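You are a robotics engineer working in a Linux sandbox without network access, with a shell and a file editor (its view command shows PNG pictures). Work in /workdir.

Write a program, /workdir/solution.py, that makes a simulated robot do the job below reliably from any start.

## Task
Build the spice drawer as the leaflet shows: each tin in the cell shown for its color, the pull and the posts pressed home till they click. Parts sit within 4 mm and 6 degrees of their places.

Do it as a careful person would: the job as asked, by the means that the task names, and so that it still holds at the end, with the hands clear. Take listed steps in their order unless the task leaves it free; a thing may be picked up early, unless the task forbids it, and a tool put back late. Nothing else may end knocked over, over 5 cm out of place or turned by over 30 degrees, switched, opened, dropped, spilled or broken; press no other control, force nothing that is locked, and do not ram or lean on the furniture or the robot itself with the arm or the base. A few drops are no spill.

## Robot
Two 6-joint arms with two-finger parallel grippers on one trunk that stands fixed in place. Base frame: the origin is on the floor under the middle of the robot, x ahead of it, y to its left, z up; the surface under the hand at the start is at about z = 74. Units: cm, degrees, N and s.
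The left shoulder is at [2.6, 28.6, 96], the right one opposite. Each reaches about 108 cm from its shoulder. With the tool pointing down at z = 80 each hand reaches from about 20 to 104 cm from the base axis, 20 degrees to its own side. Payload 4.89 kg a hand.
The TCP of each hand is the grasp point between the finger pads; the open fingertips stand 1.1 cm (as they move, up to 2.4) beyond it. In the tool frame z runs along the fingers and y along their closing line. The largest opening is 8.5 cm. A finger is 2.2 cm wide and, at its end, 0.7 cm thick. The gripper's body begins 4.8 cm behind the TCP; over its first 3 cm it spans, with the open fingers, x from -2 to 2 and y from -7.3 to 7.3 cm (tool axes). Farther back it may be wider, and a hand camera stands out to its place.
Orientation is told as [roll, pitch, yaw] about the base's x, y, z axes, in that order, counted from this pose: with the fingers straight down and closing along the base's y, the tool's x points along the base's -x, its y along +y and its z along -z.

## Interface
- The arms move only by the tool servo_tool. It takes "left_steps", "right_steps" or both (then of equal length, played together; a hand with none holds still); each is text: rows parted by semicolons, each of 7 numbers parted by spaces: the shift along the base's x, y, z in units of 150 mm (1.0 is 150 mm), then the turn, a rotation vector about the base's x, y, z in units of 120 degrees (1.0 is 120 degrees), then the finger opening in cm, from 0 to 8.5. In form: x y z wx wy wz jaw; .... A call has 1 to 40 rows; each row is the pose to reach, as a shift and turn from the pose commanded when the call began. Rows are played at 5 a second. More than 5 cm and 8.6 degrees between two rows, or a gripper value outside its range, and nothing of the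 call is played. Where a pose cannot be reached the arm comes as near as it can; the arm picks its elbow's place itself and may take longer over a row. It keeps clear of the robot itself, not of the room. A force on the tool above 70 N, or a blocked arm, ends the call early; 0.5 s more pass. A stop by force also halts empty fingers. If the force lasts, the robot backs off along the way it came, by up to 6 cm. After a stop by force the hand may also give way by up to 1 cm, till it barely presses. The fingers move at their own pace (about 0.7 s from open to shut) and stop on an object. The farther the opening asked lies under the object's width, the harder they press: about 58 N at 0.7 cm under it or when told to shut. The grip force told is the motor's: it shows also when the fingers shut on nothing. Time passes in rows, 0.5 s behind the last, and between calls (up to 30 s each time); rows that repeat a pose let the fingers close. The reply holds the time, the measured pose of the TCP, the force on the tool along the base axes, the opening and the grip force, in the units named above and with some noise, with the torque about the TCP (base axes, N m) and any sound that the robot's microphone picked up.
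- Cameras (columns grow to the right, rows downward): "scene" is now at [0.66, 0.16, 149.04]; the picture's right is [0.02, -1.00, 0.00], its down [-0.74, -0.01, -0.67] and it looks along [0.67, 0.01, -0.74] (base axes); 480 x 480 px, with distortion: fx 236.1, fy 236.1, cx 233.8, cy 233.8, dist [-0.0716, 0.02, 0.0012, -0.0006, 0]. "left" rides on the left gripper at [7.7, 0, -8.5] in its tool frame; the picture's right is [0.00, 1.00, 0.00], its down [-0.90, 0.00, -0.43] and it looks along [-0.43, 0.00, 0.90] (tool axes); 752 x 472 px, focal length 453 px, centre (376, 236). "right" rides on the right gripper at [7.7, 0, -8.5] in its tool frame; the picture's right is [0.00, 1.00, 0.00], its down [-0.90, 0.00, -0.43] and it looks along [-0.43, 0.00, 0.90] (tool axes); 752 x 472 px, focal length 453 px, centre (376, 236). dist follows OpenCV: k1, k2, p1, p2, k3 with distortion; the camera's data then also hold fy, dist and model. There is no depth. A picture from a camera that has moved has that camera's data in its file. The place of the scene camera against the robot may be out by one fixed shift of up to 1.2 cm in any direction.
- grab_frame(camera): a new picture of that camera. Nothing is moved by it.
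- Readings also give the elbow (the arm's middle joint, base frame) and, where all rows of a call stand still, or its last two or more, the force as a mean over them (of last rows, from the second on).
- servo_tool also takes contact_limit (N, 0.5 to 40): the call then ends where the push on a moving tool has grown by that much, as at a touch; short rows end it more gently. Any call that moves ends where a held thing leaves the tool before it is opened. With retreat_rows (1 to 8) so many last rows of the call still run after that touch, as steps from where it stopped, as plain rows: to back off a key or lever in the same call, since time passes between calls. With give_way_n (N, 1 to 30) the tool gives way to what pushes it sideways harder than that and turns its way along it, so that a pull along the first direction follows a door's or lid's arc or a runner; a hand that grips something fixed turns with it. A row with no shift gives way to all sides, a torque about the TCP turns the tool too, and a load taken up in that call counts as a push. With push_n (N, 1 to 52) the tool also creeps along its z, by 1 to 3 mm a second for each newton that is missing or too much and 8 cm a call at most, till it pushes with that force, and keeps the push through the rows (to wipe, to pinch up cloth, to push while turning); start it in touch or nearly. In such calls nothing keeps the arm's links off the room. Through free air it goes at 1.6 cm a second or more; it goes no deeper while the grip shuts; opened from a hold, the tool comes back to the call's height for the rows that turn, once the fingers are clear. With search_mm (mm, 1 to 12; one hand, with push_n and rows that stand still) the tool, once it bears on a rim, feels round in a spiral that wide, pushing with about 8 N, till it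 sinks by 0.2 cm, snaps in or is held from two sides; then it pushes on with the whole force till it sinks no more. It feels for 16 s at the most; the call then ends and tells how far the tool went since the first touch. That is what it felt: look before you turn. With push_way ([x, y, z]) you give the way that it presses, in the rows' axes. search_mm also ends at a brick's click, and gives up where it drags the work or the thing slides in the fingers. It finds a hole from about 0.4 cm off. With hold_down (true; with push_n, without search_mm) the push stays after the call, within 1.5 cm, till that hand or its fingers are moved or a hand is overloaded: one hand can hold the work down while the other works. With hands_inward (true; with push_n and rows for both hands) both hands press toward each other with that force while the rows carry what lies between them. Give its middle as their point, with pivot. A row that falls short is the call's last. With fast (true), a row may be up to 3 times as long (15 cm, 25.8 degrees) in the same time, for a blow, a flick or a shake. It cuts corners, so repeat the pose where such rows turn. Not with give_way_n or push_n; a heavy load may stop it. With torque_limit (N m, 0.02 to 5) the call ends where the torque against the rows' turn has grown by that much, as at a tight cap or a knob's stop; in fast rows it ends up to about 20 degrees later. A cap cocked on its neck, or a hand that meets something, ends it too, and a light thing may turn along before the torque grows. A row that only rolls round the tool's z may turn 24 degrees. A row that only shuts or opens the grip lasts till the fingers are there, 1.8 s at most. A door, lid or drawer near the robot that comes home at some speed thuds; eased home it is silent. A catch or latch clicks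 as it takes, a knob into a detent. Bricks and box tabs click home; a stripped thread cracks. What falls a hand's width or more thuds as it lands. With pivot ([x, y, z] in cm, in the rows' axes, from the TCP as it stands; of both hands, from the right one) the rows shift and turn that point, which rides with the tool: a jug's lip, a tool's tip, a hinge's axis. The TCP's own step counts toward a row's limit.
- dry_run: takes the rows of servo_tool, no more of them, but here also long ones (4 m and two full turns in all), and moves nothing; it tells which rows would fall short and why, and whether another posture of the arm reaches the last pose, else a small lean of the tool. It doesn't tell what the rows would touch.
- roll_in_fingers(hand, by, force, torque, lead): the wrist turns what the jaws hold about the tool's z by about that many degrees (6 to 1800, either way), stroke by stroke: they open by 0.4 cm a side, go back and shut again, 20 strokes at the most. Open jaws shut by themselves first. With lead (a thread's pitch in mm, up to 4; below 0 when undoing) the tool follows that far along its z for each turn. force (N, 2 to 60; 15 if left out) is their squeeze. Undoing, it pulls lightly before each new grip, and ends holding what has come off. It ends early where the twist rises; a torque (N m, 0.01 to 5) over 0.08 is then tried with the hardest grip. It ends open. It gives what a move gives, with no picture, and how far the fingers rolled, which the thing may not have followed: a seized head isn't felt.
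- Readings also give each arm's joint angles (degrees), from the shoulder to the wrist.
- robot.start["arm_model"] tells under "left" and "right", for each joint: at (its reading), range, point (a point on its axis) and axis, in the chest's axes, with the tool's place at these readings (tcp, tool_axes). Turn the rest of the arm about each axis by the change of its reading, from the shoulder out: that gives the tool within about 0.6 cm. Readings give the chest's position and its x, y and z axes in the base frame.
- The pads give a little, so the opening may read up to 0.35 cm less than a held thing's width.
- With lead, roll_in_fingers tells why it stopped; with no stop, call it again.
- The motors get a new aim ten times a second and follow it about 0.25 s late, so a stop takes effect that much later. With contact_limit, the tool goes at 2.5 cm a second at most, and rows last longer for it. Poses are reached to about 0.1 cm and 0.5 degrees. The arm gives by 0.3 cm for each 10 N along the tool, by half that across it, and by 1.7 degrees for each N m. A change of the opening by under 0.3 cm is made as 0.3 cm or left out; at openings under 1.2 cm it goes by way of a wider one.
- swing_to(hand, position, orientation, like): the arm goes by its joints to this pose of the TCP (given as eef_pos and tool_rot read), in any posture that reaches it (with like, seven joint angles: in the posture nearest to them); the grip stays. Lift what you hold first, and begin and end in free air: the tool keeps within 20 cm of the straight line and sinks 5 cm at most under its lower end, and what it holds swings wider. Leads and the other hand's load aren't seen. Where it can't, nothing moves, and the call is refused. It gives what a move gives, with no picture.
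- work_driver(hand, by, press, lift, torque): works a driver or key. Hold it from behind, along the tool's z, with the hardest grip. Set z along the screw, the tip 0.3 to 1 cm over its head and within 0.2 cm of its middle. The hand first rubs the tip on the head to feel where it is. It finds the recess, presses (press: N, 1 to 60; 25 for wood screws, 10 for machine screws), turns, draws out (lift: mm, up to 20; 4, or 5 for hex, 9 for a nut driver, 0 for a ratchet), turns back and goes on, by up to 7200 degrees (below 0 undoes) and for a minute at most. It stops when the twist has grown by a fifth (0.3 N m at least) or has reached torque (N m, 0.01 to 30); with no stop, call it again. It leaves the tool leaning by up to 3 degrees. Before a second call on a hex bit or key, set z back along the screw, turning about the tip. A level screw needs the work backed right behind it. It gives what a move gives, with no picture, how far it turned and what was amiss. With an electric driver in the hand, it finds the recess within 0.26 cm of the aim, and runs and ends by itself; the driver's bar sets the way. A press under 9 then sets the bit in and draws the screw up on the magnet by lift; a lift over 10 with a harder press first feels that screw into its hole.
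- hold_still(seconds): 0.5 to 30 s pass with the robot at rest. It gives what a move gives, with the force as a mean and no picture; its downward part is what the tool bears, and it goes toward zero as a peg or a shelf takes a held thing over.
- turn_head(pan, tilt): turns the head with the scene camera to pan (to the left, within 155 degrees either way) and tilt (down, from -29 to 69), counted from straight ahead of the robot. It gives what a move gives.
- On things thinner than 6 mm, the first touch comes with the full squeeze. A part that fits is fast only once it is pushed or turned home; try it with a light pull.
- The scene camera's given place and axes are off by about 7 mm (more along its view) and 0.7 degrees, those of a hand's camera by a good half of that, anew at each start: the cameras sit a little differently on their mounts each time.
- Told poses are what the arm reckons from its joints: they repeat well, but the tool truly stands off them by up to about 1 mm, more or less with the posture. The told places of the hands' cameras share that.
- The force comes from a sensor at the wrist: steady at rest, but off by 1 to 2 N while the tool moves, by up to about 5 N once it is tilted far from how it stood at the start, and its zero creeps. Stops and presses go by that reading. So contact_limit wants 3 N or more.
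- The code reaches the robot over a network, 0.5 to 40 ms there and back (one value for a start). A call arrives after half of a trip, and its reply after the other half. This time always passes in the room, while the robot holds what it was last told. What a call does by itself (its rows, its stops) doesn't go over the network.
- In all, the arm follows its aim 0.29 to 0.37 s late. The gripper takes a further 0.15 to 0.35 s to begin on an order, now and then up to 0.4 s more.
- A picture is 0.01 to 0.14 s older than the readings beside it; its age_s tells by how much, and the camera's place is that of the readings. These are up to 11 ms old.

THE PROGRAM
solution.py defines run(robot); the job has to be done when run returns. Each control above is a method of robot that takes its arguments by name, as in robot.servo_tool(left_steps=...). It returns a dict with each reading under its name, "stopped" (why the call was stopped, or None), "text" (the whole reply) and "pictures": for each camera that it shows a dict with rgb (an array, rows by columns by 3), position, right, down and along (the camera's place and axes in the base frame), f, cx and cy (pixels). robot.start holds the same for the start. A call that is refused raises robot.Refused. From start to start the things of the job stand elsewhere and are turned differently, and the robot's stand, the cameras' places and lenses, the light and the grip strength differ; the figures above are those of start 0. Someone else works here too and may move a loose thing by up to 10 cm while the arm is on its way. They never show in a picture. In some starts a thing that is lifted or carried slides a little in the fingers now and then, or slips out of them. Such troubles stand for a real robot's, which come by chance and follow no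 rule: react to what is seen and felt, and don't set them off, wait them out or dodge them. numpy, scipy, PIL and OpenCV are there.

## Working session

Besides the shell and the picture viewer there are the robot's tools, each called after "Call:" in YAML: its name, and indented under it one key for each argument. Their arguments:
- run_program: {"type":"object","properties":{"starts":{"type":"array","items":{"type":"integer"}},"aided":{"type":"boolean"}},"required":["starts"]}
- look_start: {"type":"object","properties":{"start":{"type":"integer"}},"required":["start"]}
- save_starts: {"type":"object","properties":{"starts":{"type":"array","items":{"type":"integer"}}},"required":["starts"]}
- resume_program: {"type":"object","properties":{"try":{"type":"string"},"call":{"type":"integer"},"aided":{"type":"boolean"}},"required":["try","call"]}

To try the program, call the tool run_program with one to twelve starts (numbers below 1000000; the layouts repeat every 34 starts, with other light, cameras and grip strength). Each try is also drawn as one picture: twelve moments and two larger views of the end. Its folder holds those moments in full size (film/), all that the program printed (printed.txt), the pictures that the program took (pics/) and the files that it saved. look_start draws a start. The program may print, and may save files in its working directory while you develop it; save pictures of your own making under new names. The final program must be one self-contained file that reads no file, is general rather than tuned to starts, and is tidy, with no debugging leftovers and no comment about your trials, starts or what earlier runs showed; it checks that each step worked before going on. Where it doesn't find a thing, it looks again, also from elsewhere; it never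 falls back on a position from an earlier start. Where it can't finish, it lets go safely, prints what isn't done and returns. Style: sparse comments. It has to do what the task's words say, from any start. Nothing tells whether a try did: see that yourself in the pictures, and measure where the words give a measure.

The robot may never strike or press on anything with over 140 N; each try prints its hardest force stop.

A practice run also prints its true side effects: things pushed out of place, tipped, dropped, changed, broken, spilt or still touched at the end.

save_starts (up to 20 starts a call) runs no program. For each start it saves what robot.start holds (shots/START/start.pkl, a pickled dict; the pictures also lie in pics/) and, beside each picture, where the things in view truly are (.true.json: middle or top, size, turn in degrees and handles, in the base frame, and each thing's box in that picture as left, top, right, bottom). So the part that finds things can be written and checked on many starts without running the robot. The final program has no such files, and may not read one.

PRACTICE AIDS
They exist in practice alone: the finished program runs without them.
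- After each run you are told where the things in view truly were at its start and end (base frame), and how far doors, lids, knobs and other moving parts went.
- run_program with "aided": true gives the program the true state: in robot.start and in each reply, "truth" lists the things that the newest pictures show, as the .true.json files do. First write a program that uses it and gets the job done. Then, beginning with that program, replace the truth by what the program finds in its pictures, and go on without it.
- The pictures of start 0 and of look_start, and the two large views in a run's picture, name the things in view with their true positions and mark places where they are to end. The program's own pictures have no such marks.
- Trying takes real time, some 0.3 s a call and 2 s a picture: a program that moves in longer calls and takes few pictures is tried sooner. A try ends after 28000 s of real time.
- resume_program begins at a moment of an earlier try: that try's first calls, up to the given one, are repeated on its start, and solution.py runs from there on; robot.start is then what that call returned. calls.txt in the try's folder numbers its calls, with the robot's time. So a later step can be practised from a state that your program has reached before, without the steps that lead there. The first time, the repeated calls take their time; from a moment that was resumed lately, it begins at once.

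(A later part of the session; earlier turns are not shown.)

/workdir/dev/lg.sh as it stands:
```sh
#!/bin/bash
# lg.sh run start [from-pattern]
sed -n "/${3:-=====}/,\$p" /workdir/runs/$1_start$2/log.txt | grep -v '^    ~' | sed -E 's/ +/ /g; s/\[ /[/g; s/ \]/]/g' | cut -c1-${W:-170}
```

View /workdir/tmp/v.png

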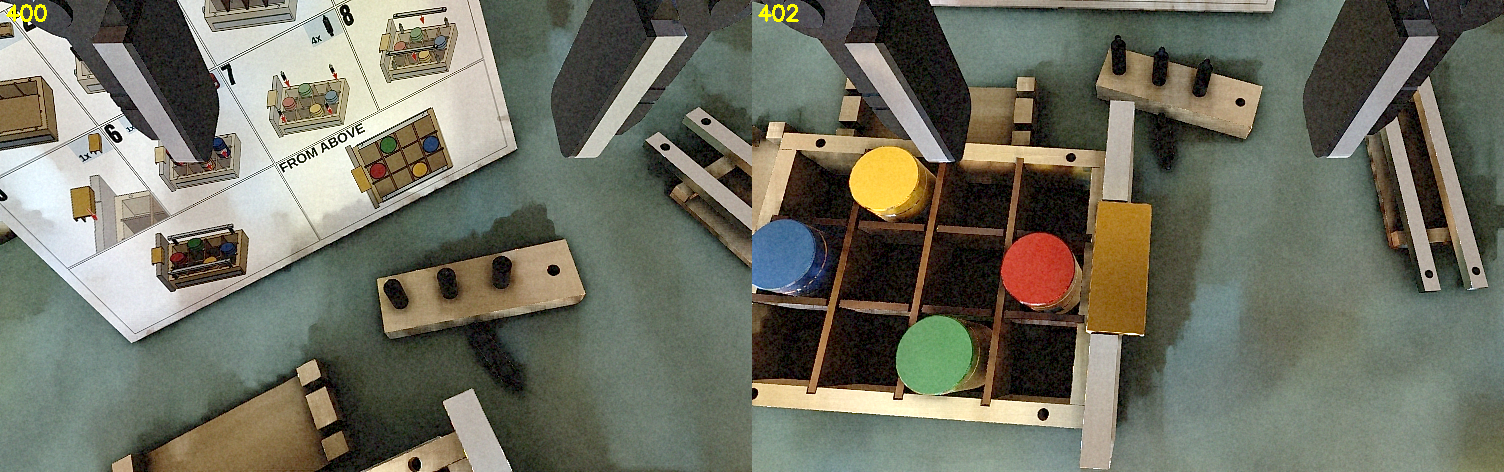

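```bash
cd /workdir && W=130 ./dev/lg.sh 017 23 | awk '/^=====/{n++} n==2' | head -48; echo ......; W=130 ./dev/lg.sh 017 29 '===== pull' | grep -v '^ depth' | head -32
```

```text
===== long divider
chose long divider right 7.8 grip [-3.36 0. -0.4] [180. 38. 0.] put [-91.76 37.99 0.07] 2.2 0
sight long divider #80 q 0.49 n 111 col 0.58 [1.11 1.13 0.37]
in hand #84 q 0.41 n 56 [-0. 0.08 0.73] loose 0.59 [-1.25 0.32 -0.64]
in hand #87 q 0.51 n 56 [-0. 0.05 0.17] loose 0.62 [-1.24 0.17 -2.13]
box q 0.80 n 193 [-0.19 -0.57 -0. -0.82] [0.01 0.01 0.01 0.03]
in hand #90 q 0.48 n 52 [-0. 0.03 0.43] loose 0.57 [-0.83 -0.39 -1.49]
base q 0.80 n 158 [-0.01 -0.02 0.04 -0.06] [0.01 0. 0.01 0.02]
 depth -0.39 at [0.03 -0.04] F [0. 0. 0.] M [0. 0. 0.]
 depth -0.11 at [0.03 -0.07] F [-0.13 0.59 0.6] M [-0.06 0.05 -0.05]
 depth 0.13 at [0.02 -0.06] F [-0.82 0.36 0.3] M [-0.04 -0.06 -0.03]
 depth 0.23 at [0.04 -0.04] F [-0.54 0.77 0.8] M [-0.08 0.03 -0.06]
 depth 0.39 at [0.04 -0.05] F [-0.14 0.89 2.6] M [-0.12 0.14 -0.07]
 sweep 0 0.3
 depth 0.43 at [0.06 -0.02] F [-0.3 0.08 2.4] M [-0.05 0.24 -0.03]
 sweep 0.15 0.3
 depth 0.44 at [0.17 -0.02] F [-0.53 0.57 1.3] M [-0.09 0.04 -0.06]
 depth 0.54 at [0.22 -0.02] F [0.58 0.32 4.3] M [0. 0.34 -0.04]
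 sweep -0.3 0.3
 depth 0.63 at [-0.16 -0.06] F [-1.08 -0.35 1.4] M [-0.02 0.05 0.03]
 left 2.75
in hand #104 q 0.51 n 52 [-0. 0.03 0.3] loose 0.69 [-1.05 0.33 11.92]
box q 0.84 n 185 [0.01 0.04 0.02 0.07] [0.01 0.01 0.01 0.03]
in hand #107 q 0.55 n 52 [-0. 0.03 0.32] loose 0.70 [-0.84 0.09 13.24]
base q 0.79 n 158 [-0.02 -0.03 -0. -0.07] [0.01 0. 0.01 0.02]
 depth -0.38 at [0.03 -0.03] F [0. 0. 0.] M [0. 0. 0.]
 depth -0.09 at [0.05 -0.02] F [-0. 0.1 0.1] M [-0.02 0.03 0.]
 depth 0.11 at [0.03 -0.03] F [-0.11 0.19 0.2] M [-0.02 0.02 -0.01]
 depth 0.32 at [0.03 -0.03] F [-0.11 0.3 -0.4] M [-0.04 -0.05 -0.04]
 depth 0.49 at [0.03 -0.04] F [0.1 0. -0.3] M [-0.02 -0.02 -0.]
 depth 0.73 at [0.03 -0.02] F [-0.1 -0. -0.] M [-0.02 -0.02 -0.01]
 left 2.73
in hand #119 q 0.49 n 53 [-0. 0.03 0.28] loose 0.64 [-0.9 0.11 12.76]
box q 0.84 n 182 [0.02 0.03 0.02 0.06] [0.01 0.01 0.01 0.03]
in hand #122 q 0.54 n 52 [-0. 0.02 0.23] loose 0.66 [-0.81 -0.04 12.75]
base q 0.79 n 158 [-0.04 -0.03 -0.03 -0.05] [0.01 0. 0.01 0.02]
 depth -0.44 at [-0.03 -0.02] F [0. 0. 0.] M [0. 0. 0.]
 depth -0.09 at [-0.03 -0.02] F [0.09 0.2 -0.4] M [-0.01 -0.02 -0.02]
 depth 0.11 at [-0.02 -0.01] F [-0. 0.1 -0.4] M [-0.02 -0.04 -0.]
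 depth 0.29 at [-0.02 -0.01] F [-0.18 -0.41 -0.2] M [0.05 -0.06 0.03]
 depth 0.51 at [-0. -0.] F [-0.2 0.09 -0.3] M [-0.01 -0.04 -0.01]
 depth 0.74 at [-0.02 -0.] F [-0.43 0.58 -0.8] M [-0.06 -0.12 -0.06]
 left 2.75
TROUBLE the long divider would not go in
in hand #133 q 0.45 n 52 [-0. 0.04 0.39] loose 0.77 [-0.76 -0.08 11.52]
 depth -0.45 at [0.05 -0.01] F [0. 0. 0.] M [0. 0. 0.]
 depth -0.29 at [0.07 -0.06] F [-0.28 -0.23 0.6] M [-0.01 -0.11 -0.03]
 depth -0.02 at [0.04 -0.03] F [0.23 -1.18 1.1] M [-0.06 0.09 -0.11]
......
===== pull
draw pull left 8.0 inf 2.0 [-1.74 -20. -0.] 0
sight pull #196 q 0.46 n 34 col 0.87 [0.03 -0.05 -0.31]
chose pull left 1.0 grip [0. 0. 1.] [180. -0. 0.] put [-4.39 -0.01 0.02] 5.8 0
sight pull #203 q 0.51 n 51 col 0.27 [0.03 0.26 -0.63]
in hand #207 q 0.55 n 47 [-0.01 0.03 -0.03] loose 0.65 [-0.08 -0.01 -0.83]
in hand #210 q 0.40 n 50 [0.02 0.14 -0.41] loose 0.75 [-0.08 -0.35 -0.07]
box q 0.82 n 69 [0.05 -0.01 0.04 -0.04] [0.01 0.01 0.01 0.04]
in hand #213 q 0.45 n 47 [0.02 0.03 0.23] loose 0.72 [-0.09 -0.3 -0.86]
base q 0.80 n 17 [0.01 -0.04 -0.01 -0.01] [0.01 0.01 0.02 0.07]
 sweep 0 0.3
 left 0.43
in hand #228 q 0.40 n 47 [-0.02 0.03 0.09] loose 0.73 [-0.08 -0.35 -0.06]
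box q 0.79 n 70 [-0.01 -0.03 -0. 0.03] [0.01 0.01 0.01 0.04]
in hand #231 q 0.47 n 47 [-0.02 0.03 0.17] loose 0.77 [-0.04 -0.3 -0.18]
base q 0.69 n 17 [-0.05 0.01 -0. -0.09] [0.01 0.01 0.02 0.1]
 left 0.45
in hand #242 q 0.38 n 47 [-0.02 0.03 0.06] loose 0.73 [-0.07 -0.34 -0.14]
box q 0.82 n 66 [0. 0.01 -0.02 -0.01] [0.01 0.01 0.01 0.04]
in hand #245 q 0.44 n 47 [0.02 0.02 0.12] loose 0.76 [-0.04 -0.3 -0.18]
base q 0.70 n 17 [-0.02 -0.01 -0.01 -0.1] [0.01 0.01 0.02 0.1]
 left 0.46
TROUBLE the pull would not go in
in hand #256 q 0.23 n 50 [0.01 -0.08 0.] loose 0.66 [-0.1 -0.76 -0.]
chose pull left 1.0 grip [0. 0. 1.] [180. -0. 0.] put [-4.4 -0.01 0.02] 5.8 0
sight pull #263 q 0.51 n 51 col 0.27 [-0.01 0.08 -0.71]
in hand #267 q 0.56 n 47 [-0. 0.01 0.02] loose 0.68 [-0.14 -0.17 0.35]
in hand #270 q 0.39 n 50 [-0.01 0.08 -0.25] loose 0.71 [-0.11 -0.32 -0.74]
box q 0.80 n 70 [0. 0.02 -0. -0.06] [0.01 0.01 0.01 0.04]
in hand #273 q 0.44 n 47 [0.02 -0.03 0.28] loose 0.77 [-0.03 -0.28 -0.47]
base q 0.73 n 17 [0.02 0.01 -0.01 -0.12] [0.01 0.01 0.02 0.09]
 left 0.45
```

```bash
cd /workdir && W=130 ./dev/lg.sh 017 19 '===== front' | head -34;  W=130 ./dev/lg.sh 017 11 '===== pull' | head -3
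```

```text
===== front
chose front right 0.1 grip [0. 0. -1.01] [0. -0. 0.] put [134.23 -0. 0.02] 3.4 0
sight front #167 q 0.88 n 65 col 0.41 [-0.04 0.02 0.09]
in hand #171 q 0.77 n 22 [-0. -0.01 -0.02] loose 0.90 [-0.05 -0.01 0.01]
in hand #174 q 0.79 n 22 [-0. -0.01 0.01] loose 0.93 [-0.07 0.08 -0.56]
box q 0.83 n 172 [-0.02 0.1 -0.02 0.06] [0. 0.01 0.01 0.03]
in hand #177 q 0.48 n 26 [0. 0.09 0.08] loose 0.87 [0.01 -0.68 -0.57]
base q 0.77 n 41 [0.05 0.03 -0. -0.02] [0.01 0.02 0.02 0.06]
 depth -0.39 at [-0.1 -0.07] F [0. 0. 0.] M [0. 0. 0.]
 depth -0.13 at [-0.12 -0.07] F [-1.63 0.19 0.1] M [-0.05 0.05 -0.02]
 depth 0.09 at [-0.16 -0.07] F [-0.92 0.2 -0.] M [-0.04 0.13 -0.07]
 depth 0.25 at [-0.18 -0.1] F [-1.99 0.96 0.1] M [0.04 0.02 -0.04]
 depth 0.46 at [-0.2 -0.05] F [-3.18 0.17 0.1] M [0.01 0.13 -0.04]
 depth 0.64 at [-0.19 -0.09] F [-3.48 0.88 0.1] M [0.05 0.14 -0.04]
 left 3.89
in hand #191 q 0.27 n 26 [-0. -0.25 0.15] loose 0.80 [0.13 1.64 1.63]
box q 0.82 n 171 [-0.04 -0.01 -0. 0.01] [0. 0.01 0.01 0.03]
in hand #194 q 0.22 n 26 [-0. 0.19 0.08] loose 0.77 [0.26 1.61 -0.86]
base q 0.81 n 41 [0.02 -0.03 0. -0.03] [0.01 0.02 0.02 0.05]
 depth -0.42 at [-0.04 0.04] F [0. 0. 0.] M [0. 0. 0.]
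 depth -0.10 at [0.03 0.06] F [0.01 -0.71 -0.2] M [0.08 0. -0.01]
 depth 0.02 at [0.05 0.06] F [0.57 -0.7 -0.4] M [0.1 0.1 -0.01]
 depth 0.23 at [0.05 0.06] F [-0.21 0.07 -0.9] M [-0.01 -0.02 -0.02]
 depth 0.43 at [0.03 0.06] F [-0.49 -0.22 -0.1] M [0.03 -0.06 -0.01]
 depth 0.65 at [0.03 0.04] F [-0.14 -0.28 0.4] M [0.04 -0.01 -0.01]
 left 3.75
in hand #207 q 0.29 n 26 [-0. 0.19 0.08] loose 0.87 [0.24 1.71 -0.39]
box q 0.82 n 174 [-0.02 0.01 0. 0.08] [0. 0.01 0.01 0.03]
in hand #210 q 0.24 n 26 [-0. 0.18 0.1] loose 0.74 [0.28 1.58 -0.46]
base q 0.78 n 42 [0.04 0.03 -0.01 -0.02] [0.01 0.02 0.02 0.06]
 depth -0.39 at [0. 0.03] F [0. 0. 0.] M [0. 0. 0.]
 depth -0.09 at [-0.02 0.02] F [-0.15 0.85 0.2] M [-0.13 -0.03 0.03]
 depth 0.12 at [-0.01 0.03] F [-0.36 0.63 -0.1] M [-0.08 -0.03 0.02]
 depth 0.25 at [-0.02 0.03] F [0.35 0.36 0.3] M [-0.05 0.05 0.01]
===== pull
draw pull left 18.0 inf 3.8 [-167.88 48. 0.] -10
sight pull #191 q 0.93 n 12 col 0.29 [-0. 0.14 -0.08]
```

```bash
cd /workdir; ls; wc -l src/*.py; cat build.sh; cat src/10_geom.py src/20_parts.py
```

```text
build.sh
dev
pics
runs
shots
solution.py
src
start0
tmp
tools_montage.py
  129 src/10_geom.py
  136 src/20_parts.py
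  389 src/30_vision.py
  176 src/40_arm.py
  134 src/50_plan.py
  229 src/60_bench.py
  396 src/70_job.py
 1589 total
#!/bin/bash
# usage: build.sh extra-files...
cd /workdir
for f in src/*.py "$@"; do cat $f; echo; echo; done | python3 -c "import sys;print(sys.stdin.read().rstrip())" > solution.py
"""Builds the spice drawer: dividers, front, pull, tins, posts and rails, in the leaflet's order.

Units are cm, degrees and N. Poses are 4 x 4 matrices in the base frame. A part's frame lies in the
middle of its top face, with x along its length.
"""
import itertools
from functools import lru_cache

import cv2
import numpy as np
from scipy.spatial.transform import Rotation

TABLE_Z = 74.0
DOWN = np.diag([-1.0, 1.0, -1.0, 1.0])


class Trouble(Exception):
    """A step did not work."""


def pose(p=(0, 0, 0), yaw=0.0, pitch=0.0, roll=0.0):
    a, b, c = np.radians([yaw, pitch, roll])
    ca, sa, cb, sb, cc, sc = np.cos(a), np.sin(a), np.cos(b), np.sin(b), np.cos(c), np.sin(c)
    return np.array([[ca * cb, ca * sb * sc - sa * cc, ca * sb * cc + sa * sc, p[0]],
                     [sa * cb, sa * sb * sc + ca * cc, sa * sb * cc - ca * sc, p[1]],
                     [-sb, cb * sc, cb * cc, p[2]],
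                     [0, 0, 0, 1.0]])


def angles(T):
    """Yaw, pitch and roll of a pose."""
    return np.degrees([np.arctan2(T[1, 0], T[0, 0]), np.arcsin(np.clip(-T[2, 0], -1, 1)),
                       np.arctan2(T[2, 1], T[2, 2])])


def tool(p, yaw=0.0, pitch=0.0, roll=0.0):
    return pose(p, yaw, pitch, roll) @ DOWN


def inv(T):
    out = np.eye(4)
    out[:3, :3] = T[:3, :3].T
    out[:3, 3] = -T[:3, 3] @ T[:3, :3]
    return out


def apply(T, points):
    return np.asarray(points) @ T[:3, :3].T + T[:3, 3]


def shifted(T, by):
    out = T.copy()
    out[:3, 3] += by
    return out


def raised(T, height):
    return shifted(T, (0, 0, height))


def twist(v):
    """The pose for a shift v[:3] and a rotation vector v[3:6]."""
    out = np.eye(4)
    out[:3, :3] = cv2.Rodrigues(np.radians(np.asarray(v[3:6], float)))[0]
    out[:3, 3] = v[:3]
    return out


def untwist(T):
    return np.r_[T[:3, 3], np.degrees(cv2.Rodrigues(T[:3, :3])[0][:, 0])]


def blend(A, B, k):
    return B if k == 1 else A @ twist(k * untwist(inv(A) @ B))


def gap(A, B):
    """Distance and angle between two poses."""
    cosine = (np.sum(A[:3, :3] * B[:3, :3]) - 1) / 2
    return np.linalg.norm(A[:3, 3] - B[:3, 3]), np.degrees(np.arccos(np.clip(cosine, -1, 1)))


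def wrap(angle, period=360.0):
    return (angle + period / 2) % period - period / 2


def block(x, y, z):
    """A solid from its three ranges: middle, half sizes and whether it is round."""
    ranges = np.sort(np.array([x, y, z], float))
    return np.r_[ranges.mean(1), np.ptp(ranges, axis=1) / 2, 0]


def rod(radius, z, at=(0, 0)):
    return np.r_[at, np.mean(z), radius, radius, abs(z[1] - z[0]) / 2, 1]


class Solids:
    """Blocks and upright rods, each set with its own pose."""

    def __init__(self, placed):
        self.frames = np.array([inv(T @ pose(s[:3])) for T, solids in placed for s in solids]).reshape(-1, 4, 4)
        rows = np.array([s for _, solids in placed for s in solids]).reshape(-1, 7)
        self.half, self.round = rows[:, 3:6], rows[:, 6] > 0

    def local(self, points):
        return points @ self.frames[:, :3, :3].transpose(0, 2, 1) + self.frames[:, None, :3, 3]

    def distance(self, points):
        q = np.abs(self.local(points))
        q[self.round, :, 0] = np.hypot(q[self.round, :, 0], q[self.round, :, 1])
        q[self.round, :, 1] = 0
        q -= self.half[:, None]
        x, y, z = q[..., 0], q[..., 1], q[..., 2]
        outside = np.sqrt(np.maximum(x, 0) ** 2 + np.maximum(y, 0) ** 2 + np.maximum(z, 0) ** 2)
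        return (outside + np.minimum(np.maximum(np.maximum(x, y), z), 0)).min(0, initial=np.inf)

    def hides(self, eye, points, shrink=0.03):
        """Which of the points can't be seen from the eye."""
        origin = self.local(eye[None])
        ray = self.local(points) - origin
        ray[np.abs(ray) < 1e-9] = 1e-9
        half = self.half[:, None] - shrink
        ends = np.stack([(-half - origin) / ray, (half - origin) / ray])
        enter, leave = ends.min(0), ends.max(0)
        o, r = origin[self.round, :, :2], ray[self.round, :, :2]
        a, b, c = (r * r).sum(2), (o * r).sum(2), (o * o).sum(2) - half[self.round, :, 0] ** 2
        root = np.sqrt(np.maximum(b * b - a * c, 0))
        enter[self.round, :, 0], leave[self.round, :, 0] = (-b - root) / a, (-b + root) / a
        return (np.maximum(enter.max(2), 0) < np.minimum(leave.min(2), 1)).any(0)
# ---------------------------------------------------------------- shapes of the parts

def loop(points):
    return list(zip(points, points[1:] + points[:1]))


def rectangle(x, y, z=0.0):
    return loop([(x[0], y[0], z), (x[1], y[0], z), (x[1], y[1], z), (x[0], y[1], z)])


def ring(radius, z=0.0, at=(0, 0)):
    n = int(8 + 6 * radius)
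    turns, radius = np.arange(n) * 2 * np.pi / n, radius / np.cos(np.pi / n) ** 0.75
    return loop([(at[0] + radius * np.cos(a), at[1] + radius * np.sin(a), z) for a in turns])


def plate(outline, half, swap=False):
    """The edges of an outline (x, z) drawn out along y, or along x with swap."""
    faces = [[(s * half, u, z) if swap else (u, s * half, z) for u, z in outline] for s in (1, -1)]
    return loop(faces[0]) + loop(faces[1]) + list(zip(*faces))


def notches(places, z, depth):
    way = np.sign(depth)
    cut = [(0.55, 0), (0.35, 0.4 * way), (0.35, depth)]
    return [(x + s * u, z + v) for x in places for s in (-1, 1) for u, v in cut[::-s]]


class Shape:
    """Solids to keep clear of and edges to look for; top is the top's height over the table at the start."""

    def __init__(self, name, top, solids, edges, colour, period=180):
        self.name, self.top, self.solids, self.colour, self.period = name, top, solids, colour, period
        pieces = []
        for a, b in np.array(edges, float):
            steps = np.linspace(a, b, int(np.linalg.norm(b - a) / 0.9) + 2)
            pieces += zip(steps, steps[1:])
        self.edges = np.array(pieces)
        rows = np.array(solids)
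        self.low, self.high = (rows[:, :3] - rows[:, 3:6]).min(0), (rows[:, :3] + rows[:, 3:6]).max(0)

    def outline(self, eye):
        """The edges with the sides of the rods, as seen from a point in the part's frame."""
        out = [self.edges]
        for x, y, z, radius, _, half, is_rod in self.solids:
            away = np.hypot(eye[0] - x, eye[1] - y)
            if is_rod and away > 1.2 * radius:
                for a in np.arctan2(eye[1] - y, eye[0] - x) + np.array([1, -1]) * np.arccos(radius / away):
                    steps = np.linspace((0, 0, -half), (0, 0, half), int(2 * half / 0.6) + 2)
                    steps += (x + radius * np.cos(a), y + radius * np.sin(a), z)
                    out.append(np.stack([steps[:-1], steps[1:]], 1))
        return np.concatenate(out)


COLUMNS, ROWS = (-6.6, 0.0, 6.6), (-3.3, 3.3)
HOLES = [(x, y) for y in (-10.4, 10.4) for x in (-11.0, 11.0)]


def box_shape():
    def wall(half, across, places):
        slots = [(p + s * 0.34, across + d) for p in places for s, d in ((-1, 0), (-1, 0.5), (1, 0.5), (1, 0))]
        return [(-half, across)] + slots

    side, end = wall(12.9, 9.6, COLUMNS), wall(9.6, 12.9, ROWS)
    inner = side + [(v, -u) for u, v in end]
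    inner += [(-x, -y) for x, y in inner]
    edges = rectangle((-14.5, 14.5), (-11.2, 11.2)) + loop([(x, y, 0) for x, y in inner])
    edges += [((x, y, 0), (x, y, -3.5)) for x, y in inner if (abs(x) == 12.9) != (abs(y) == 9.6)]
    solids = [block((-14.5, 14.5), (-11.5, 11.5), (-6.2, -5.4))]
    for s in (1, -1):
        solids += [block((-14.5, 14.5), (9.6 * s, 11.2 * s), (-6.2, 0)), block((12.9 * s, 14.5 * s), (-11.2, 11.2), (-6.2, 0)),
                   block((-15.5, -15.0), (6.2 * s, 7.8 * s), (-4.9, -0.9))]
        edges += rectangle((-15.5, -15.0), (6.2 * s, 7.8 * s), -0.9)
    for hole in HOLES:
        edges += ring(0.43, 0, hole)
    return Shape("box", 6.2, solids, edges, "wood", 360)


def divider_shape(name, half, colour, above=(), below=()):
    outline = ([(-half, -5.0), (-half, 0)] + notches(above, 0, -2.7) + [(half, 0), (half, -5.0), (half - 0.2, -5.4)]
               + notches(below, -5.4, 2.7)[::-1] + [(0.2 - half, -5.4)])
    solids = []
    for places, z in ((above, (-2.7, 0)), (below, (-5.4, -2.7))):
        ends = [-half] + [x + s * 0.45 for x in places for s in (-1, 1)] + [half]
        solids += [block(ends[k:k + 2], (-0.3, 0.3), z) for k in range(0, len(ends), 2)]
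    return Shape(name, 6.0, solids + [block((-half, half), (-0.3, 0.3), (-2.8, -2.6))], plate(outline, 0.3), colour)


def front_shape():
    outline = [(-12.5, -12), (-12.5, 0), (-4.6, 0), (-4.6, -0.3), (4.6, -0.3), (4.6, 0), (12.5, 0), (12.5, -12)]
    slots = [((x + u, 0.9, -11.5), (x + u, 0.9, -6.6)) for x in (-7, 7) for u in (-0.375, 0.375)]
    solids = [block((-12.5, 12.5), (-0.9, 0.9), (-12, -0.3))]
    solids += [block((4.6 * s, 12.5 * s), (-0.9, 0.9), (-0.5, 0)) for s in (1, -1)]
    return Shape("front", 12.6, solids, plate(outline, 0.9) + slots, "white", 360)


def pull_shape():
    legs = [(-1.9, -1.65, -1.0), (-0.51, -0.26, -1.85), (1.65, 1.9, -1.85)]
    outline = [p for a, b, z in legs for p in ((a, -0.25), (a, z), (b, z), (b, -0.25))][1:-1] + [(1.9, 0), (-1.9, 0)]
    solids = [block((-4.5, 4.5), (-1.9, 1.9), (-0.25, 0))] + [block((-4.5, 4.5), (a, b), (z, 0)) for a, b, z in legs]
    return Shape("pull", 1.85, solids, plate(outline, 4.5, swap=True), "gold", 360)


TABLE = Shape("table", 0, [block((-35, 35), (-60, 60), (-4, 0))], rectangle((-35, 35), (-60, 60)), None)
BOX, FRONT, PULL = box_shape(), front_shape(), pull_shape()
LONG = divider_shape("long divider", 13.35, "walnut", above=COLUMNS)
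SHORT = divider_shape("short divider", 10.05, "cherry", below=ROWS)
TINS = {colour: Shape(colour + " tin", 7.8, [rod(2.8, (-7.8, 0))], ring(2.8) + ring(2.55, -7.8), colour, 0)
        for colour in ("blue", "yellow", "green", "red")}
POST = Shape("post", 7.2, [rod(0.3, (-1.2, 0)), rod(0.7, (-4.8, -1.2)), rod(0.39, (-6.0, -4.8))],
             ring(0.18) + ring(0.7, -1.2) + ring(0.7, -4.8), "black", 0)
POST_RACK = Shape("post rack", 2.4, [block((-8, 8), (-2.4, 2.4), (-2.4, 0))], rectangle((-8, 8), (-2.4, 2.4)), "wood")
RAIL = Shape("rail", 2.6, [block((-12.5, 12.5), (-0.7, 0.7), (-1, 0))],
             plate([(-12.5, -1), (-12.5, 0), (12.5, 0), (12.5, -1)], 0.7) + ring(0.35, 0, (11, 0)) + ring(0.35, 0, (-11, 0)),
             "metal")

# The rests that the parts stand in, in the frame of each part.
RESTS = {LONG: [block((-9.8, 9.8), (-2.2, 2.2), (-6, -3.6))], SHORT: [block((-7.5, 7.5), (-2.2, 2.2), (-6, -3.6))],
         FRONT: [block((-10, 10), (-3, 3), (-12.6, -10))],
         RAIL: [block((-7.8, 7.8), (-2.1, 2.1), (-2.6, -2))] + [block((6.2 * s, 7.8 * s), (-2.1, 2.1), (-2.6, -0.6)) for s in (1, -1)]}


def on_sheet(u, v):
    """A point of the leaflet, which leans back by 30 degrees, from the middle of its lower edge."""
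    return v * 0.5, -u, v * 0.866


def sheet_shape(*outlines):
    edges = [edge for points in outlines for edge in loop([on_sheet(*p) for p in points])]
    return Shape("leaflet", 0.5, [block((5, 6), (0, 1), (0, 1))], edges, "white")


PLAN_OUTLINE = [(14.5, 1.45), (14.5, 7.7), (6.5, 7.7), (6.5, 8.0), (6.05, 8.0), (6.05, 5.8), (5.6, 5.8), (5.6, 3.35),
                (6.05, 3.35), (6.05, 1.15), (6.5, 1.15), (6.5, 1.45)]
PLAN, LEAFLET = sheet_shape(PLAN_OUTLINE), sheet_shape(PLAN_OUTLINE, [(-21.07, 0), (21.07, 0), (21.07, 29.7), (-21.07, 29.7)])
CELLS = [(x, y) for x in (-9.9, -3.3, 3.3, 9.9) for y in (-6.6, 0.0, 6.6)]
```

```bash
cd /workdir; cat src/30_vision.py
```

```text
# ---------------------------------------------------------------- cameras

MOUNT = pose((7.69, 0, -8.47), 90, 0, -25.5)


def camera_pose(picture):
    u, _, v = np.linalg.svd(np.array([picture["right"], picture["down"], picture["along"]]).T)
    T = pose(picture["position"])
    T[:3, :3] = u @ v
    return T


def find_table(picture):
    """The pose of the green table top in a picture of the scene camera."""
    log = np.log(cv2.GaussianBlur(picture["rgb"].astype(np.float32), (0, 0), 1.0) + 6)
    green = log[..., 1] - 0.8 * log[..., 0] - 0.2 * log[..., 2]
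    green = np.clip(green - np.median(green), -0.02, 0.12)
    grid = np.stack(np.broadcast_arrays(np.arange(20.0, 150)[:, None], np.arange(-110.0, 110), TABLE_Z), -1)
    k1, k2, p1, p2, k3 = picture["dist"]
    best = (-np.inf, None)
    for yaw in range(-80, 81):
        seen = apply(inv(camera_pose(picture)) @ pose(yaw=yaw), grid)
        x, y = np.moveaxis(seen[..., :2] / np.maximum(seen[..., 2:], 1), -1, 0)
        r2 = x * x + y * y
        gain = 1 + k1 * r2 + k2 * r2 ** 2 + k3 * r2 ** 3
        u = (x * gain + 2 * p1 * x * y + p2 * (r2 + 2 * x * x)) * picture["f"] + picture["cx"] - 0.5
        v = (y * gain + p1 * (r2 + 2 * y * y) + 2 * p2 * x * y) * picture["fy"] + picture["cy"] - 0.5
        flat = cv2.remap(green, u.astype(np.float32), v.astype(np.float32), cv2.INTER_LINEAR)
        inner, top, outer = (cv2.boxFilter(flat, -1, (121 + d, 71 + d), normalize=False, borderType=cv2.BORDER_CONSTANT)
                             for d in (-12, 0, 12))
        score = 4.25 * top - 2 * inner - 2 * outer
        if score.max() > best[0]:
            best = score.max(), pose(yaw=yaw) @ pose(grid[np.unravel_index(score.argmax(), score.shape)])
    return best[1]


class Camera:
    """A hand's camera: the bias of its told pose against the tool's, and a correction (shift, turn, focal length in %)."""

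    def __init__(self, start, name):
        model = start["arm_model"][name]
        hand = pose(np.add(start["chest position"], model["tcp"]))
        hand[:3, :3] = Rotation.from_matrix(np.transpose(model["tool_axes"])).as_matrix()
        self.name, self.error, self.tone = name, np.zeros(7), None
        told, eye = camera_pose(start["pictures"][name]), hand @ MOUNT
        self.bias_turn, self.bias_shift = eye[:3, :3] @ told[:3, :3].T, eye[:3, 3] - told[:3, 3]

    def hand(self, picture):
        eye = shifted(camera_pose(picture), self.bias_shift)
        eye[:3, :3] = self.bias_turn @ eye[:3, :3]
        return eye @ inv(MOUNT)


def finger_blocks(jaw):
    tip, half = fingertip(jaw), jaw / 2
    return [block((-x, x), (s * (half + a), s * (half + b)), (tip - c, tip - d)) for s in (1, -1)
            for x, a, b, c, d in ((1.3, -0.1, 1.1, 2.0, -0.2), (1.3, -0.1, 1.8, 4.5, 0.8), (1.7, 0.0, 4.5, 7.5, 3.0))]


class View:
    """A picture of a hand's camera."""

    def __init__(self, picture, camera, jaw):
        self.camera, self.fingers = camera, finger_blocks(jaw)
        self.hand = camera.hand(picture)
        self.image = cv2.GaussianBlur(picture["rgb"].astype(np.float32), (0, 0), 0.8)
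        self.told_focal, self.centre = picture["f"], np.array([picture["cx"], picture["cy"]]) - 0.5
        self.size = np.array(self.image.shape[1::-1])
        self.tone = camera.tone

    @property
    def eye(self):
        return self.hand @ MOUNT @ twist(self.camera.error)

    @property
    def focal(self):
        return self.told_focal * (1 + self.camera.error[6] / 100)

    def project(self, points):
        seen = apply(inv(self.eye), points)
        return seen[..., :2] / np.maximum(seen[..., 2:], 0.5) * self.focal + self.centre

    def at(self, pixels, image=None):
        grid = pixels.astype(np.float32).reshape(len(pixels), -1, 2)
        values = cv2.remap(self.image if image is None else image, grid, None, cv2.INTER_LINEAR)
        return values.reshape(pixels.shape[:-1] + values.shape[2:])

    def mask(self):
        """1 where the fingers leave the picture free."""
        free = np.pad(np.ones(self.size[::-1] - 12, np.float32), 6)
        for solid in self.fingers:
            corners = solid[:3] + (solid[3:6] + 0.2) * list(itertools.product((1, -1), repeat=3))
            cv2.fillConvexPoly(free, cv2.convexHull(self.project(apply(self.hand, corners)).astype(np.int32)), 0)
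        return free

    def shows(self, points, around=()):
        pixels = self.project(points)
        seen = np.all((pixels > 5) & (pixels < self.size - 6), axis=1)
        seen[seen] = ~Solids([(self.hand, self.fingers), *around]).hides(self.eye[:3, 3], points[seen])
        return seen


def pixel_moves(view, T, points, directions):
    """How far a part's points move along these picture directions with its pose and the camera's correction."""
    relative = inv(view.eye) @ T
    seen = apply(relative, points)
    radial = np.sum(directions * seen[:, :2], axis=1) / seen[:, 2]
    push = np.c_[directions, -radial] * view.focal / seen[:, 2:]
    local = push @ relative[:3, :3]
    return np.c_[local, np.radians(np.cross(points, local)), -push, -np.radians(np.cross(seen, push)), radial * view.focal / 100]


class Edges:
    """A shape's visible edges in a view: how they move with its pose, and the contrast found across them."""

    def __init__(self, view, shape, T, around, reach=np.zeros(6)):
        edges = shape.outline(apply(inv(T), view.eye[:3, 3]))
        ends = view.project(apply(T, edges))
        keep = np.linalg.norm(ends[:, 1] - ends[:, 0], axis=1) > 2
        keep[keep] = view.shows(apply(T, edges[keep].mean(1)), [(T, shape.solids), *around])
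        self.points, ends = edges[keep].mean(1), ends[keep]
        along = ends[:, 1] - ends[:, 0]
        normal = along[:, ::-1] * (-1, 1) / np.linalg.norm(along, axis=1, keepdims=True)
        self.moves = pixel_moves(view, T, self.points, normal)[:, :6]
        self.span = int(min(90, 7 + (np.abs(self.moves) @ reach).max(initial=0)))
        self.offsets = np.arange(-self.span, self.span + 0.1, 0.5)
        self.slope = self.strength = np.zeros((0, len(self.offsets)), np.float32)
        self.pixels = view.project(apply(T, self.points))
        if len(ends):
            spots = ends[:, None, 0] + along[:, None] * np.linspace(0.12, 0.88, 7)[:, None]
            across = np.arange(-self.span - 1, self.span + 1.1, 0.5)[:, None]
            pixels = spots[:, :, None] + normal[:, None, None] * across
            colours = view.at(np.clip(pixels, 0, view.size - 1)).mean(1)
            self.slope = np.linalg.norm(colours[:, 4:] - colours[:, :-4], axis=2)
            sharp = np.maximum(self.slope - cv2.blur(self.slope, (17, 1)), 0)
            self.strength = sharp ** 2 / (sharp ** 2 + (1.5 + 0.03 * colours[:, 2:-2].mean(2)) ** 2)

    def peaks(self, within):
        """The offset of the nearest strong edge, and how much it counts."""
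        slope = self.slope
        top = (slope[:, 1:-1] >= slope[:, :-2]) & (slope[:, 1:-1] > slope[:, 2:])
        worth = top * self.strength[:, 1:-1] * slope[:, 1:-1] ** 0.5 * np.exp(-(self.offsets[1:-1] / within) ** 2)
        rows, k = np.arange(len(slope)), worth.argmax(1) + 1
        a, b, c = slope[rows, k - 1], slope[rows, k], slope[rows, k + 1]
        offset = self.offsets[k] + 0.25 * np.clip((a - c) / np.minimum(a - 2 * b + c, -1e-6), -1, 1)
        return offset, self.strength[rows, k] * top[rows, k - 1] * (np.abs(offset) < 2 * within)

    def match(self):
        offset, weight = self.peaks(1.2)
        return weight * np.exp(-(offset / 1.2) ** 2)


def best_shift(sets, reach, start):
    """The change of pose within reach that lays the most edges on contrast, by a beam search.

    The edges were taken with the change start already made.
    """
    span = max(e.span for e in sets)
    strength = np.concatenate([np.pad(e.strength, ((0, 0), (2 * (span - e.span) + 1,) * 2)) for e in sets])
    moves = np.concatenate([e.moves for e in sets])
    scaled = moves * reach
    weights = np.sum(scaled @ np.linalg.inv(scaled.T @ scaled + 10 * np.eye(6)) * scaled, axis=1)
    weights = np.clip(weights / max(weights.mean(), 1e-9), 0.5, 5)
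    thin = slice(None, None, len(moves) // 500 + 1)
    strength, moves, weights = strength[thin], moves[thin], weights[thin]
    gain, half, cells = (weights @ moves ** 4 / weights.sum()) ** 0.25, reach.copy(), np.zeros((1, 6))
    while True:
        k = np.argmax(half * gain)
        done = half[k] * gain[k] < 0.5
        if not done:
            half[k] /= 2
            cells = np.r_[cells - half[k] * np.eye(6)[k], cells + half[k] * np.eye(6)[k]]
        if done or len(cells) > 2000:
            width = 2 * int(1.2 * np.linalg.norm(half * gain)) + 1
            wide = cv2.blur(cv2.dilate(strength, np.ones((1, width), np.uint8)), (width, 1))
            wide[:, [0, -1]] = 0
            index = np.clip(2 * ((cells - start) @ moves.T + span) + 1.5, 0, wide.shape[1] - 1).astype(int)
            score = wide[np.arange(len(moves)), index] @ weights
            score *= 1 - 0.04 * np.sum((cells / np.maximum(reach, 1e-6)) ** 2, axis=1)
            cells = cells[np.argsort(-score)[:1000]]
        if done:
            return cells[0]


def solve(moves, offsets, weights, mean, spread, scale):
    """Robust least squares with a prior; gives the step and its covariance."""
    step, prior = np.zeros(len(mean)), 1 / np.maximum(spread, 1e-6) ** 2
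    for width in (3 * scale, 2 * scale, scale, scale):
        w = weights / (1 + ((offsets - moves @ step) / width) ** 2) / 0.6 ** 2
        covariance = np.linalg.inv((moves.T * w) @ moves + np.diag(prior))
        step = covariance @ ((moves.T * w) @ offsets + prior * mean)
    return step, covariance


class Fit:
    """A shape's pose in some views, searched within reach (shifts and turns in its own frame) of a guess."""

    def __init__(self, shape, guess, views, reach, around=(), spread=None):
        reach = np.array(reach, float)
        spread = reach if spread is None else np.array(spread, float)
        self.pose, self.quality, self.seen, self.doubt = guess, 0.0, 0, spread
        self.match, total = np.zeros(0), np.zeros(6)
        for _ in range(2):
            sets = [Edges(v, shape, guess @ twist(total), around, reach + np.abs(total)) for v in views]
            views = [v for v, e in zip(views, sets) if len(e.points)]
            if sum(len(e.points) for e in sets) < 6:
                return
            total = best_shift(sets, reach, total)
        for within in (2.5, 1.8, 1.4, 0):
            self.pose = guess @ twist(total)
            sets = [Edges(v, shape, self.pose, around) for v in views]
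            if within:
                offsets, weights = np.concatenate([e.peaks(within) for e in sets], axis=1)
                step, covariance = solve(np.concatenate([e.moves for e in sets]), offsets, weights, -total, spread, within / 3)
                total = total + step
        self.match = np.concatenate([e.match() for e in sets])
        self.seen, self.quality = len(self.match), self.match.sum() / max(len(self.match), 1)
        self.doubt = np.sqrt(np.diag(covariance))


def calibrate(camera, box, views, around):
    """Corrects the camera from views of the box out of several directions; gives the box's pose and the views used."""
    spread = np.array([3, 3, 0.15, 0.03, 0.03, 5, 0.4, 0.4, 0.8, 0.5, 0.5, 0.5, 0.6])
    level = box
    for reach in ((2.0, 2.0, 2.4, 0.8, 0.8, 3), (0.6, 0.6, 0.4, 0.2, 0.2, 1)):
        fits = [(v, Fit(BOX, box, [v], reach, around)) for v in views]
        found = [(v, Edges(v, BOX, f.pose, around)) for v, f in fits if f.seen > 100 and f.quality > 0.55]
        for _ in range(3 if found else 0):
            rows = []
            for view, edges in found:
                off = edges.pixels - view.project(apply(box, edges.points))
                for axis in np.eye(2):
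                    moves = pixel_moves(view, box, edges.points, np.tile(axis, (len(off), 1)))
                    rows.append(np.c_[moves, off @ axis, np.full(len(off), 0.1)])
            rows = np.concatenate(rows)
            mean = -np.r_[untwist(inv(level) @ box), camera.error]
            step = solve(rows[:, :13], rows[:, 13], rows[:, 14], mean, spread, 2.0)[0]
            box, camera.error = box @ twist(step), camera.error + step[6:]
    return box, [v for v, _ in found]


# ---------------------------------------------------------------- finding things

# Mean and spread of log(R / G), log(B / G) and log(G), counted from the table's colour.
COLOURS = {"red": ((1.4, 0.0, -0.4), (0.4, 0.16, 0.8)), "yellow": ((0.48, -1.12, 0.65), (0.13, 0.3, 0.6)),
           "blue": ((-0.34, 0.68, 0.0), (0.18, 0.24, 0.8)), "green": ((-0.35, -0.55, 0.1), (0.16, 0.22, 0.8)),
           "metal": ((0.23, 0.08, 1.0), (0.09, 0.09, 0.7)), "black": ((0.17, 0.18, -1.7), (0.25, 0.25, 0.6)),
           "wood": ((0.34, -0.17, 0.75), (0.12, 0.12, 0.6)), "walnut": ((0.63, -0.22, -0.55), (0.15, 0.15, 0.7)),
           "cherry": ((0.57, -0.4, 0.0), (0.13, 0.15, 0.65)), "white": ((0.21, 0.06, 0.75), (0.08, 0.09, 0.6)),
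           "gold": ((0.56, -1.2, -0.15), (0.14, 0.28, 0.7))}


def tones(rgb):
    log = np.log(rgb + 4)
    return np.stack([log[..., 0] - log[..., 1], log[..., 2] - log[..., 1], log[..., 1]], -1)


def table_tone(view, table):
    spots = apply(table, [(x, y, 0) for x in range(-33, 34, 2) for y in range(-58, 59, 2)])
    found = tones(view.at(view.project(spots[view.shows(spots)])[:, None])[:, 0])
    return np.median(found[found[:, 0] <= np.quantile(found[:, 0], 0.45)], axis=0)


def likeness(view, colour, rgb):
    """How much these pixels of a view look like the colour, with the table's green as the measure of the light."""
    mean, spread = np.array(COLOURS[colour], np.float32)
    return np.exp(-0.25 * np.sum(((tones(rgb) - view.tone - mean) / spread) ** 2, axis=-1))


@lru_cache(maxsize=None)
def top_face(shape):
    """Points on a shape's top face and just beside it."""
    solids = Solids([(np.eye(4), shape.solids)])
    xs, ys = (np.linspace(-h - 0.9, h + 0.9, 2 * int(h / 0.3) + 7) for h in shape.high[:2])
    points = np.array([(x, y, -0.1 if shape is not FRONT else -0.35) for x in xs for y in ys])
    away = solids.distance(points)
    pick = np.random.default_rng(0).permutation
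    return pick(points[away < -0.04])[:40], pick(points[(away > 0.55) & (away < 0.95)])[:50]


def scan(shape, views, area, half, count):
    """The likeliest poses of an upright shape within a rectangle, by the edges and the colour of its top."""
    cell, bins = 0.3, 12
    pad = int(np.linalg.norm(shape.high[:2]) / cell) + 8
    xs, ys = (np.arange(-pad - int(h / cell), pad + int(h / cell) + 1) * cell for h in half)
    plane = raised(area, TABLE_Z + shape.top - area[2, 3])
    grid = apply(plane, np.stack(np.broadcast_arrays(xs[:, None], ys, 0), -1))
    edges, colour = np.zeros((bins, *grid.shape[:2]), np.float32), np.zeros(grid.shape[:2], np.float32)
    hull, weight = np.ones_like(colour), np.full_like(colour, 0.15)
    for view in views:
        pixels = view.project(grid)
        valid = view.at(pixels, view.mask()) > 0.99
        if not valid.any():
            continue
        flat = view.at(pixels, cv2.GaussianBlur(view.image, (0, 0), 1.0))
        like, flat = likeness(view, shape.colour, flat), np.log(flat + 12)
        dx, dy = cv2.Sobel(flat, -1, 0, 1, scale=0.125), cv2.Sobel(flat, -1, 1, 0, scale=0.125)
        xx, xy, yy = (dx * dx).sum(2), (dx * dy).sum(2), (dy * dy).sum(2)
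        size = (xx + yy) / (xx + yy + 0.12 ** 2) * valid
        angle = 0.5 * np.arctan2(2 * xy, xx - yy)
        for k in range(bins):
            edges[k] += size * np.cos(angle - k * np.pi / bins) ** 8
        colour += like * valid
        hull = np.where(valid, np.minimum(hull, like), hull)
        weight += valid
    edges = np.array([cv2.GaussianBlur(e / weight, (0, 0), 0.6) for e in edges])
    colour, hull = colour / weight, hull * (weight > 1)
    rim = shape.edges[np.all(shape.edges[..., 2] > -0.35, axis=1) & (np.abs(np.diff(shape.edges[..., 2])[:, 0]) < 0.01)]
    rim = rim[::len(rim) // 70 + 1]
    along = np.arctan2(*(rim[:, 1] - rim[:, 0]).T[1::-1])
    inside, beside = top_face(shape)

    def total(maps, points, turn):
        index = np.rint(apply(turn, points)[:, :2] / cell).astype(int) + pad
        return sum(m[i:i + len(xs) - 2 * pad, j:j + len(ys) - 2 * pad] for m, (i, j) in zip(maps, index)) / len(points)

    best, yaws = np.full((len(xs) - 2 * pad, len(ys) - 2 * pad), -np.inf, np.float32), 0
    for yaw in np.arange(0, 180 if shape.period else 1, 2.5):
        turn = pose(yaw=yaw)
        facing = np.rint((along + np.radians(yaw + 90)) / np.pi * bins).astype(int) % bins
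        score = (1.5 * total((edges[k] for k in facing), rim.mean(1), turn) + total(itertools.repeat(colour), inside, turn)
                 - total(itertools.repeat(hull), beside, turn))
        best, yaws = np.maximum(best, score), np.where(score > best, yaw, yaws)
    i, j = np.nonzero(best == cv2.dilate(best, np.ones((11, 11), np.uint8)))
    order = np.argsort(-best[i, j])[:count]
    return [(plane @ pose((xs[a + pad], ys[b + pad], 0), yaws[a, b]), best[a, b]) for a, b in zip(i[order], j[order])]


def colour_share(shape, T, views, around):
    points, found = apply(T, top_face(shape)[0]), [np.zeros(3)]
    for view in views:
        seen = points[view.shows(points, around)]
        if len(seen):
            found.append(likeness(view, shape.colour, view.at(view.project(seen)[:, None])[:, 0]))
    return np.concatenate(found).mean()


def which_way(shape, T, views, around):
    """Of a pose and its half turn, the one that the shape's one-sided edges speak for, and how clearly."""
    middles = shape.edges.mean(1)
    votes = []
    for turned in (T, T @ pose(yaw=180)):
        vote = 0.0
        for view in views:
            edges = Edges(view, shape, turned, around)
            alone = np.linalg.norm(edges.points[:, None] - middles * (-1, -1, 1), axis=2).min(1) > 0.12
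            vote += np.sum(edges.match()[alone] - 0.35)
        votes.append(vote)
    return T @ pose(yaw=180 * np.argmax(votes)), abs(votes[0] - votes[1])


def find(shape, count, views, area, half, others):
    """Up to count poses of a shape that lie apart from the other things and from each other."""
    around, found = [(t.pose, t.shape.solids) for t in others], []
    for guess, score in scan(shape, views, area, half, 2 * count + 4):
        fit = Fit(shape, guess, views, (0.8, 0.8, 0, 0, 0, 3 * bool(shape.period)), around)
        colour = colour_share(shape, fit.pose, views, around)
        if fit.quality > 0.22 and colour > 0.12 and fit.quality + colour > 0.7:
            found.append((score + 1.5 * fit.quality + colour, fit.pose))
    poses = []
    for _, T in sorted(found, key=lambda f: -f[0]):
        footing = apply(T, top_face(shape)[0] * (1, 1, 0)) * (1, 1, 0) + (0, 0, TABLE_Z + 1.2)
        taken = around + [(P, [block((-x, x), (-y - 1, y + 1), (-shape.top, 0))]) for P in poses for x, y, _ in [shape.high]]
        if len(poses) < count and Solids(taken).distance(footing).min() > 0.2:
            poses.append(T)
    return poses


def find_leaflet(views, table, around):
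    guesses = [table @ pose((x, y, LEAFLET.top), yaw) for x in (6, 10, 14, 18) for y in range(-15, 16, 6) for yaw in (-5, 5)]
    fits = [Fit(LEAFLET, T, views, (2.5, 3.5, 0.2, 0, 0, 5), around) for T in guesses]
    best = max(fits, key=lambda f: f.quality * min(f.seen, 100))
    return best.pose if best.quality > 0.4 else None


def read_plan(view, leaflet):
    """The cell of each tin in the leaflet's view from above, or None if that isn't plain."""
    fit = Fit(PLAN, leaflet, [view], (0.6, 0.6, 0.2, 0, 0, 0))
    spots = np.array([[on_sheet(10.52 + 0.274 * (x + u), 4.58 + 0.274 * (y + v)) for u in (-1, 0, 1) for v in (-1, 0, 1)]
                      for x, y in CELLS])
    spots = apply(fit.pose, spots)
    if fit.quality < 0.6 or not view.shows(spots[:, 4]).all():
        return None
    found = tones(view.at(view.project(spots)).mean(1))
    red, blue, light = (found - np.median(found, axis=0)).T
    signs = {"red": red - np.abs(blue) / 2, "green": -red - np.maximum(blue, 0), "blue": blue,
             "yellow": light / 2 - blue - np.abs(red) / 2}
    plan = {colour: CELLS[np.argmax(sign)] for colour, sign in signs.items() if np.ptp(np.sort(sign)[-2:]) > 0.12}
    return plan if len(set(plan.values())) == 4 else None
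```

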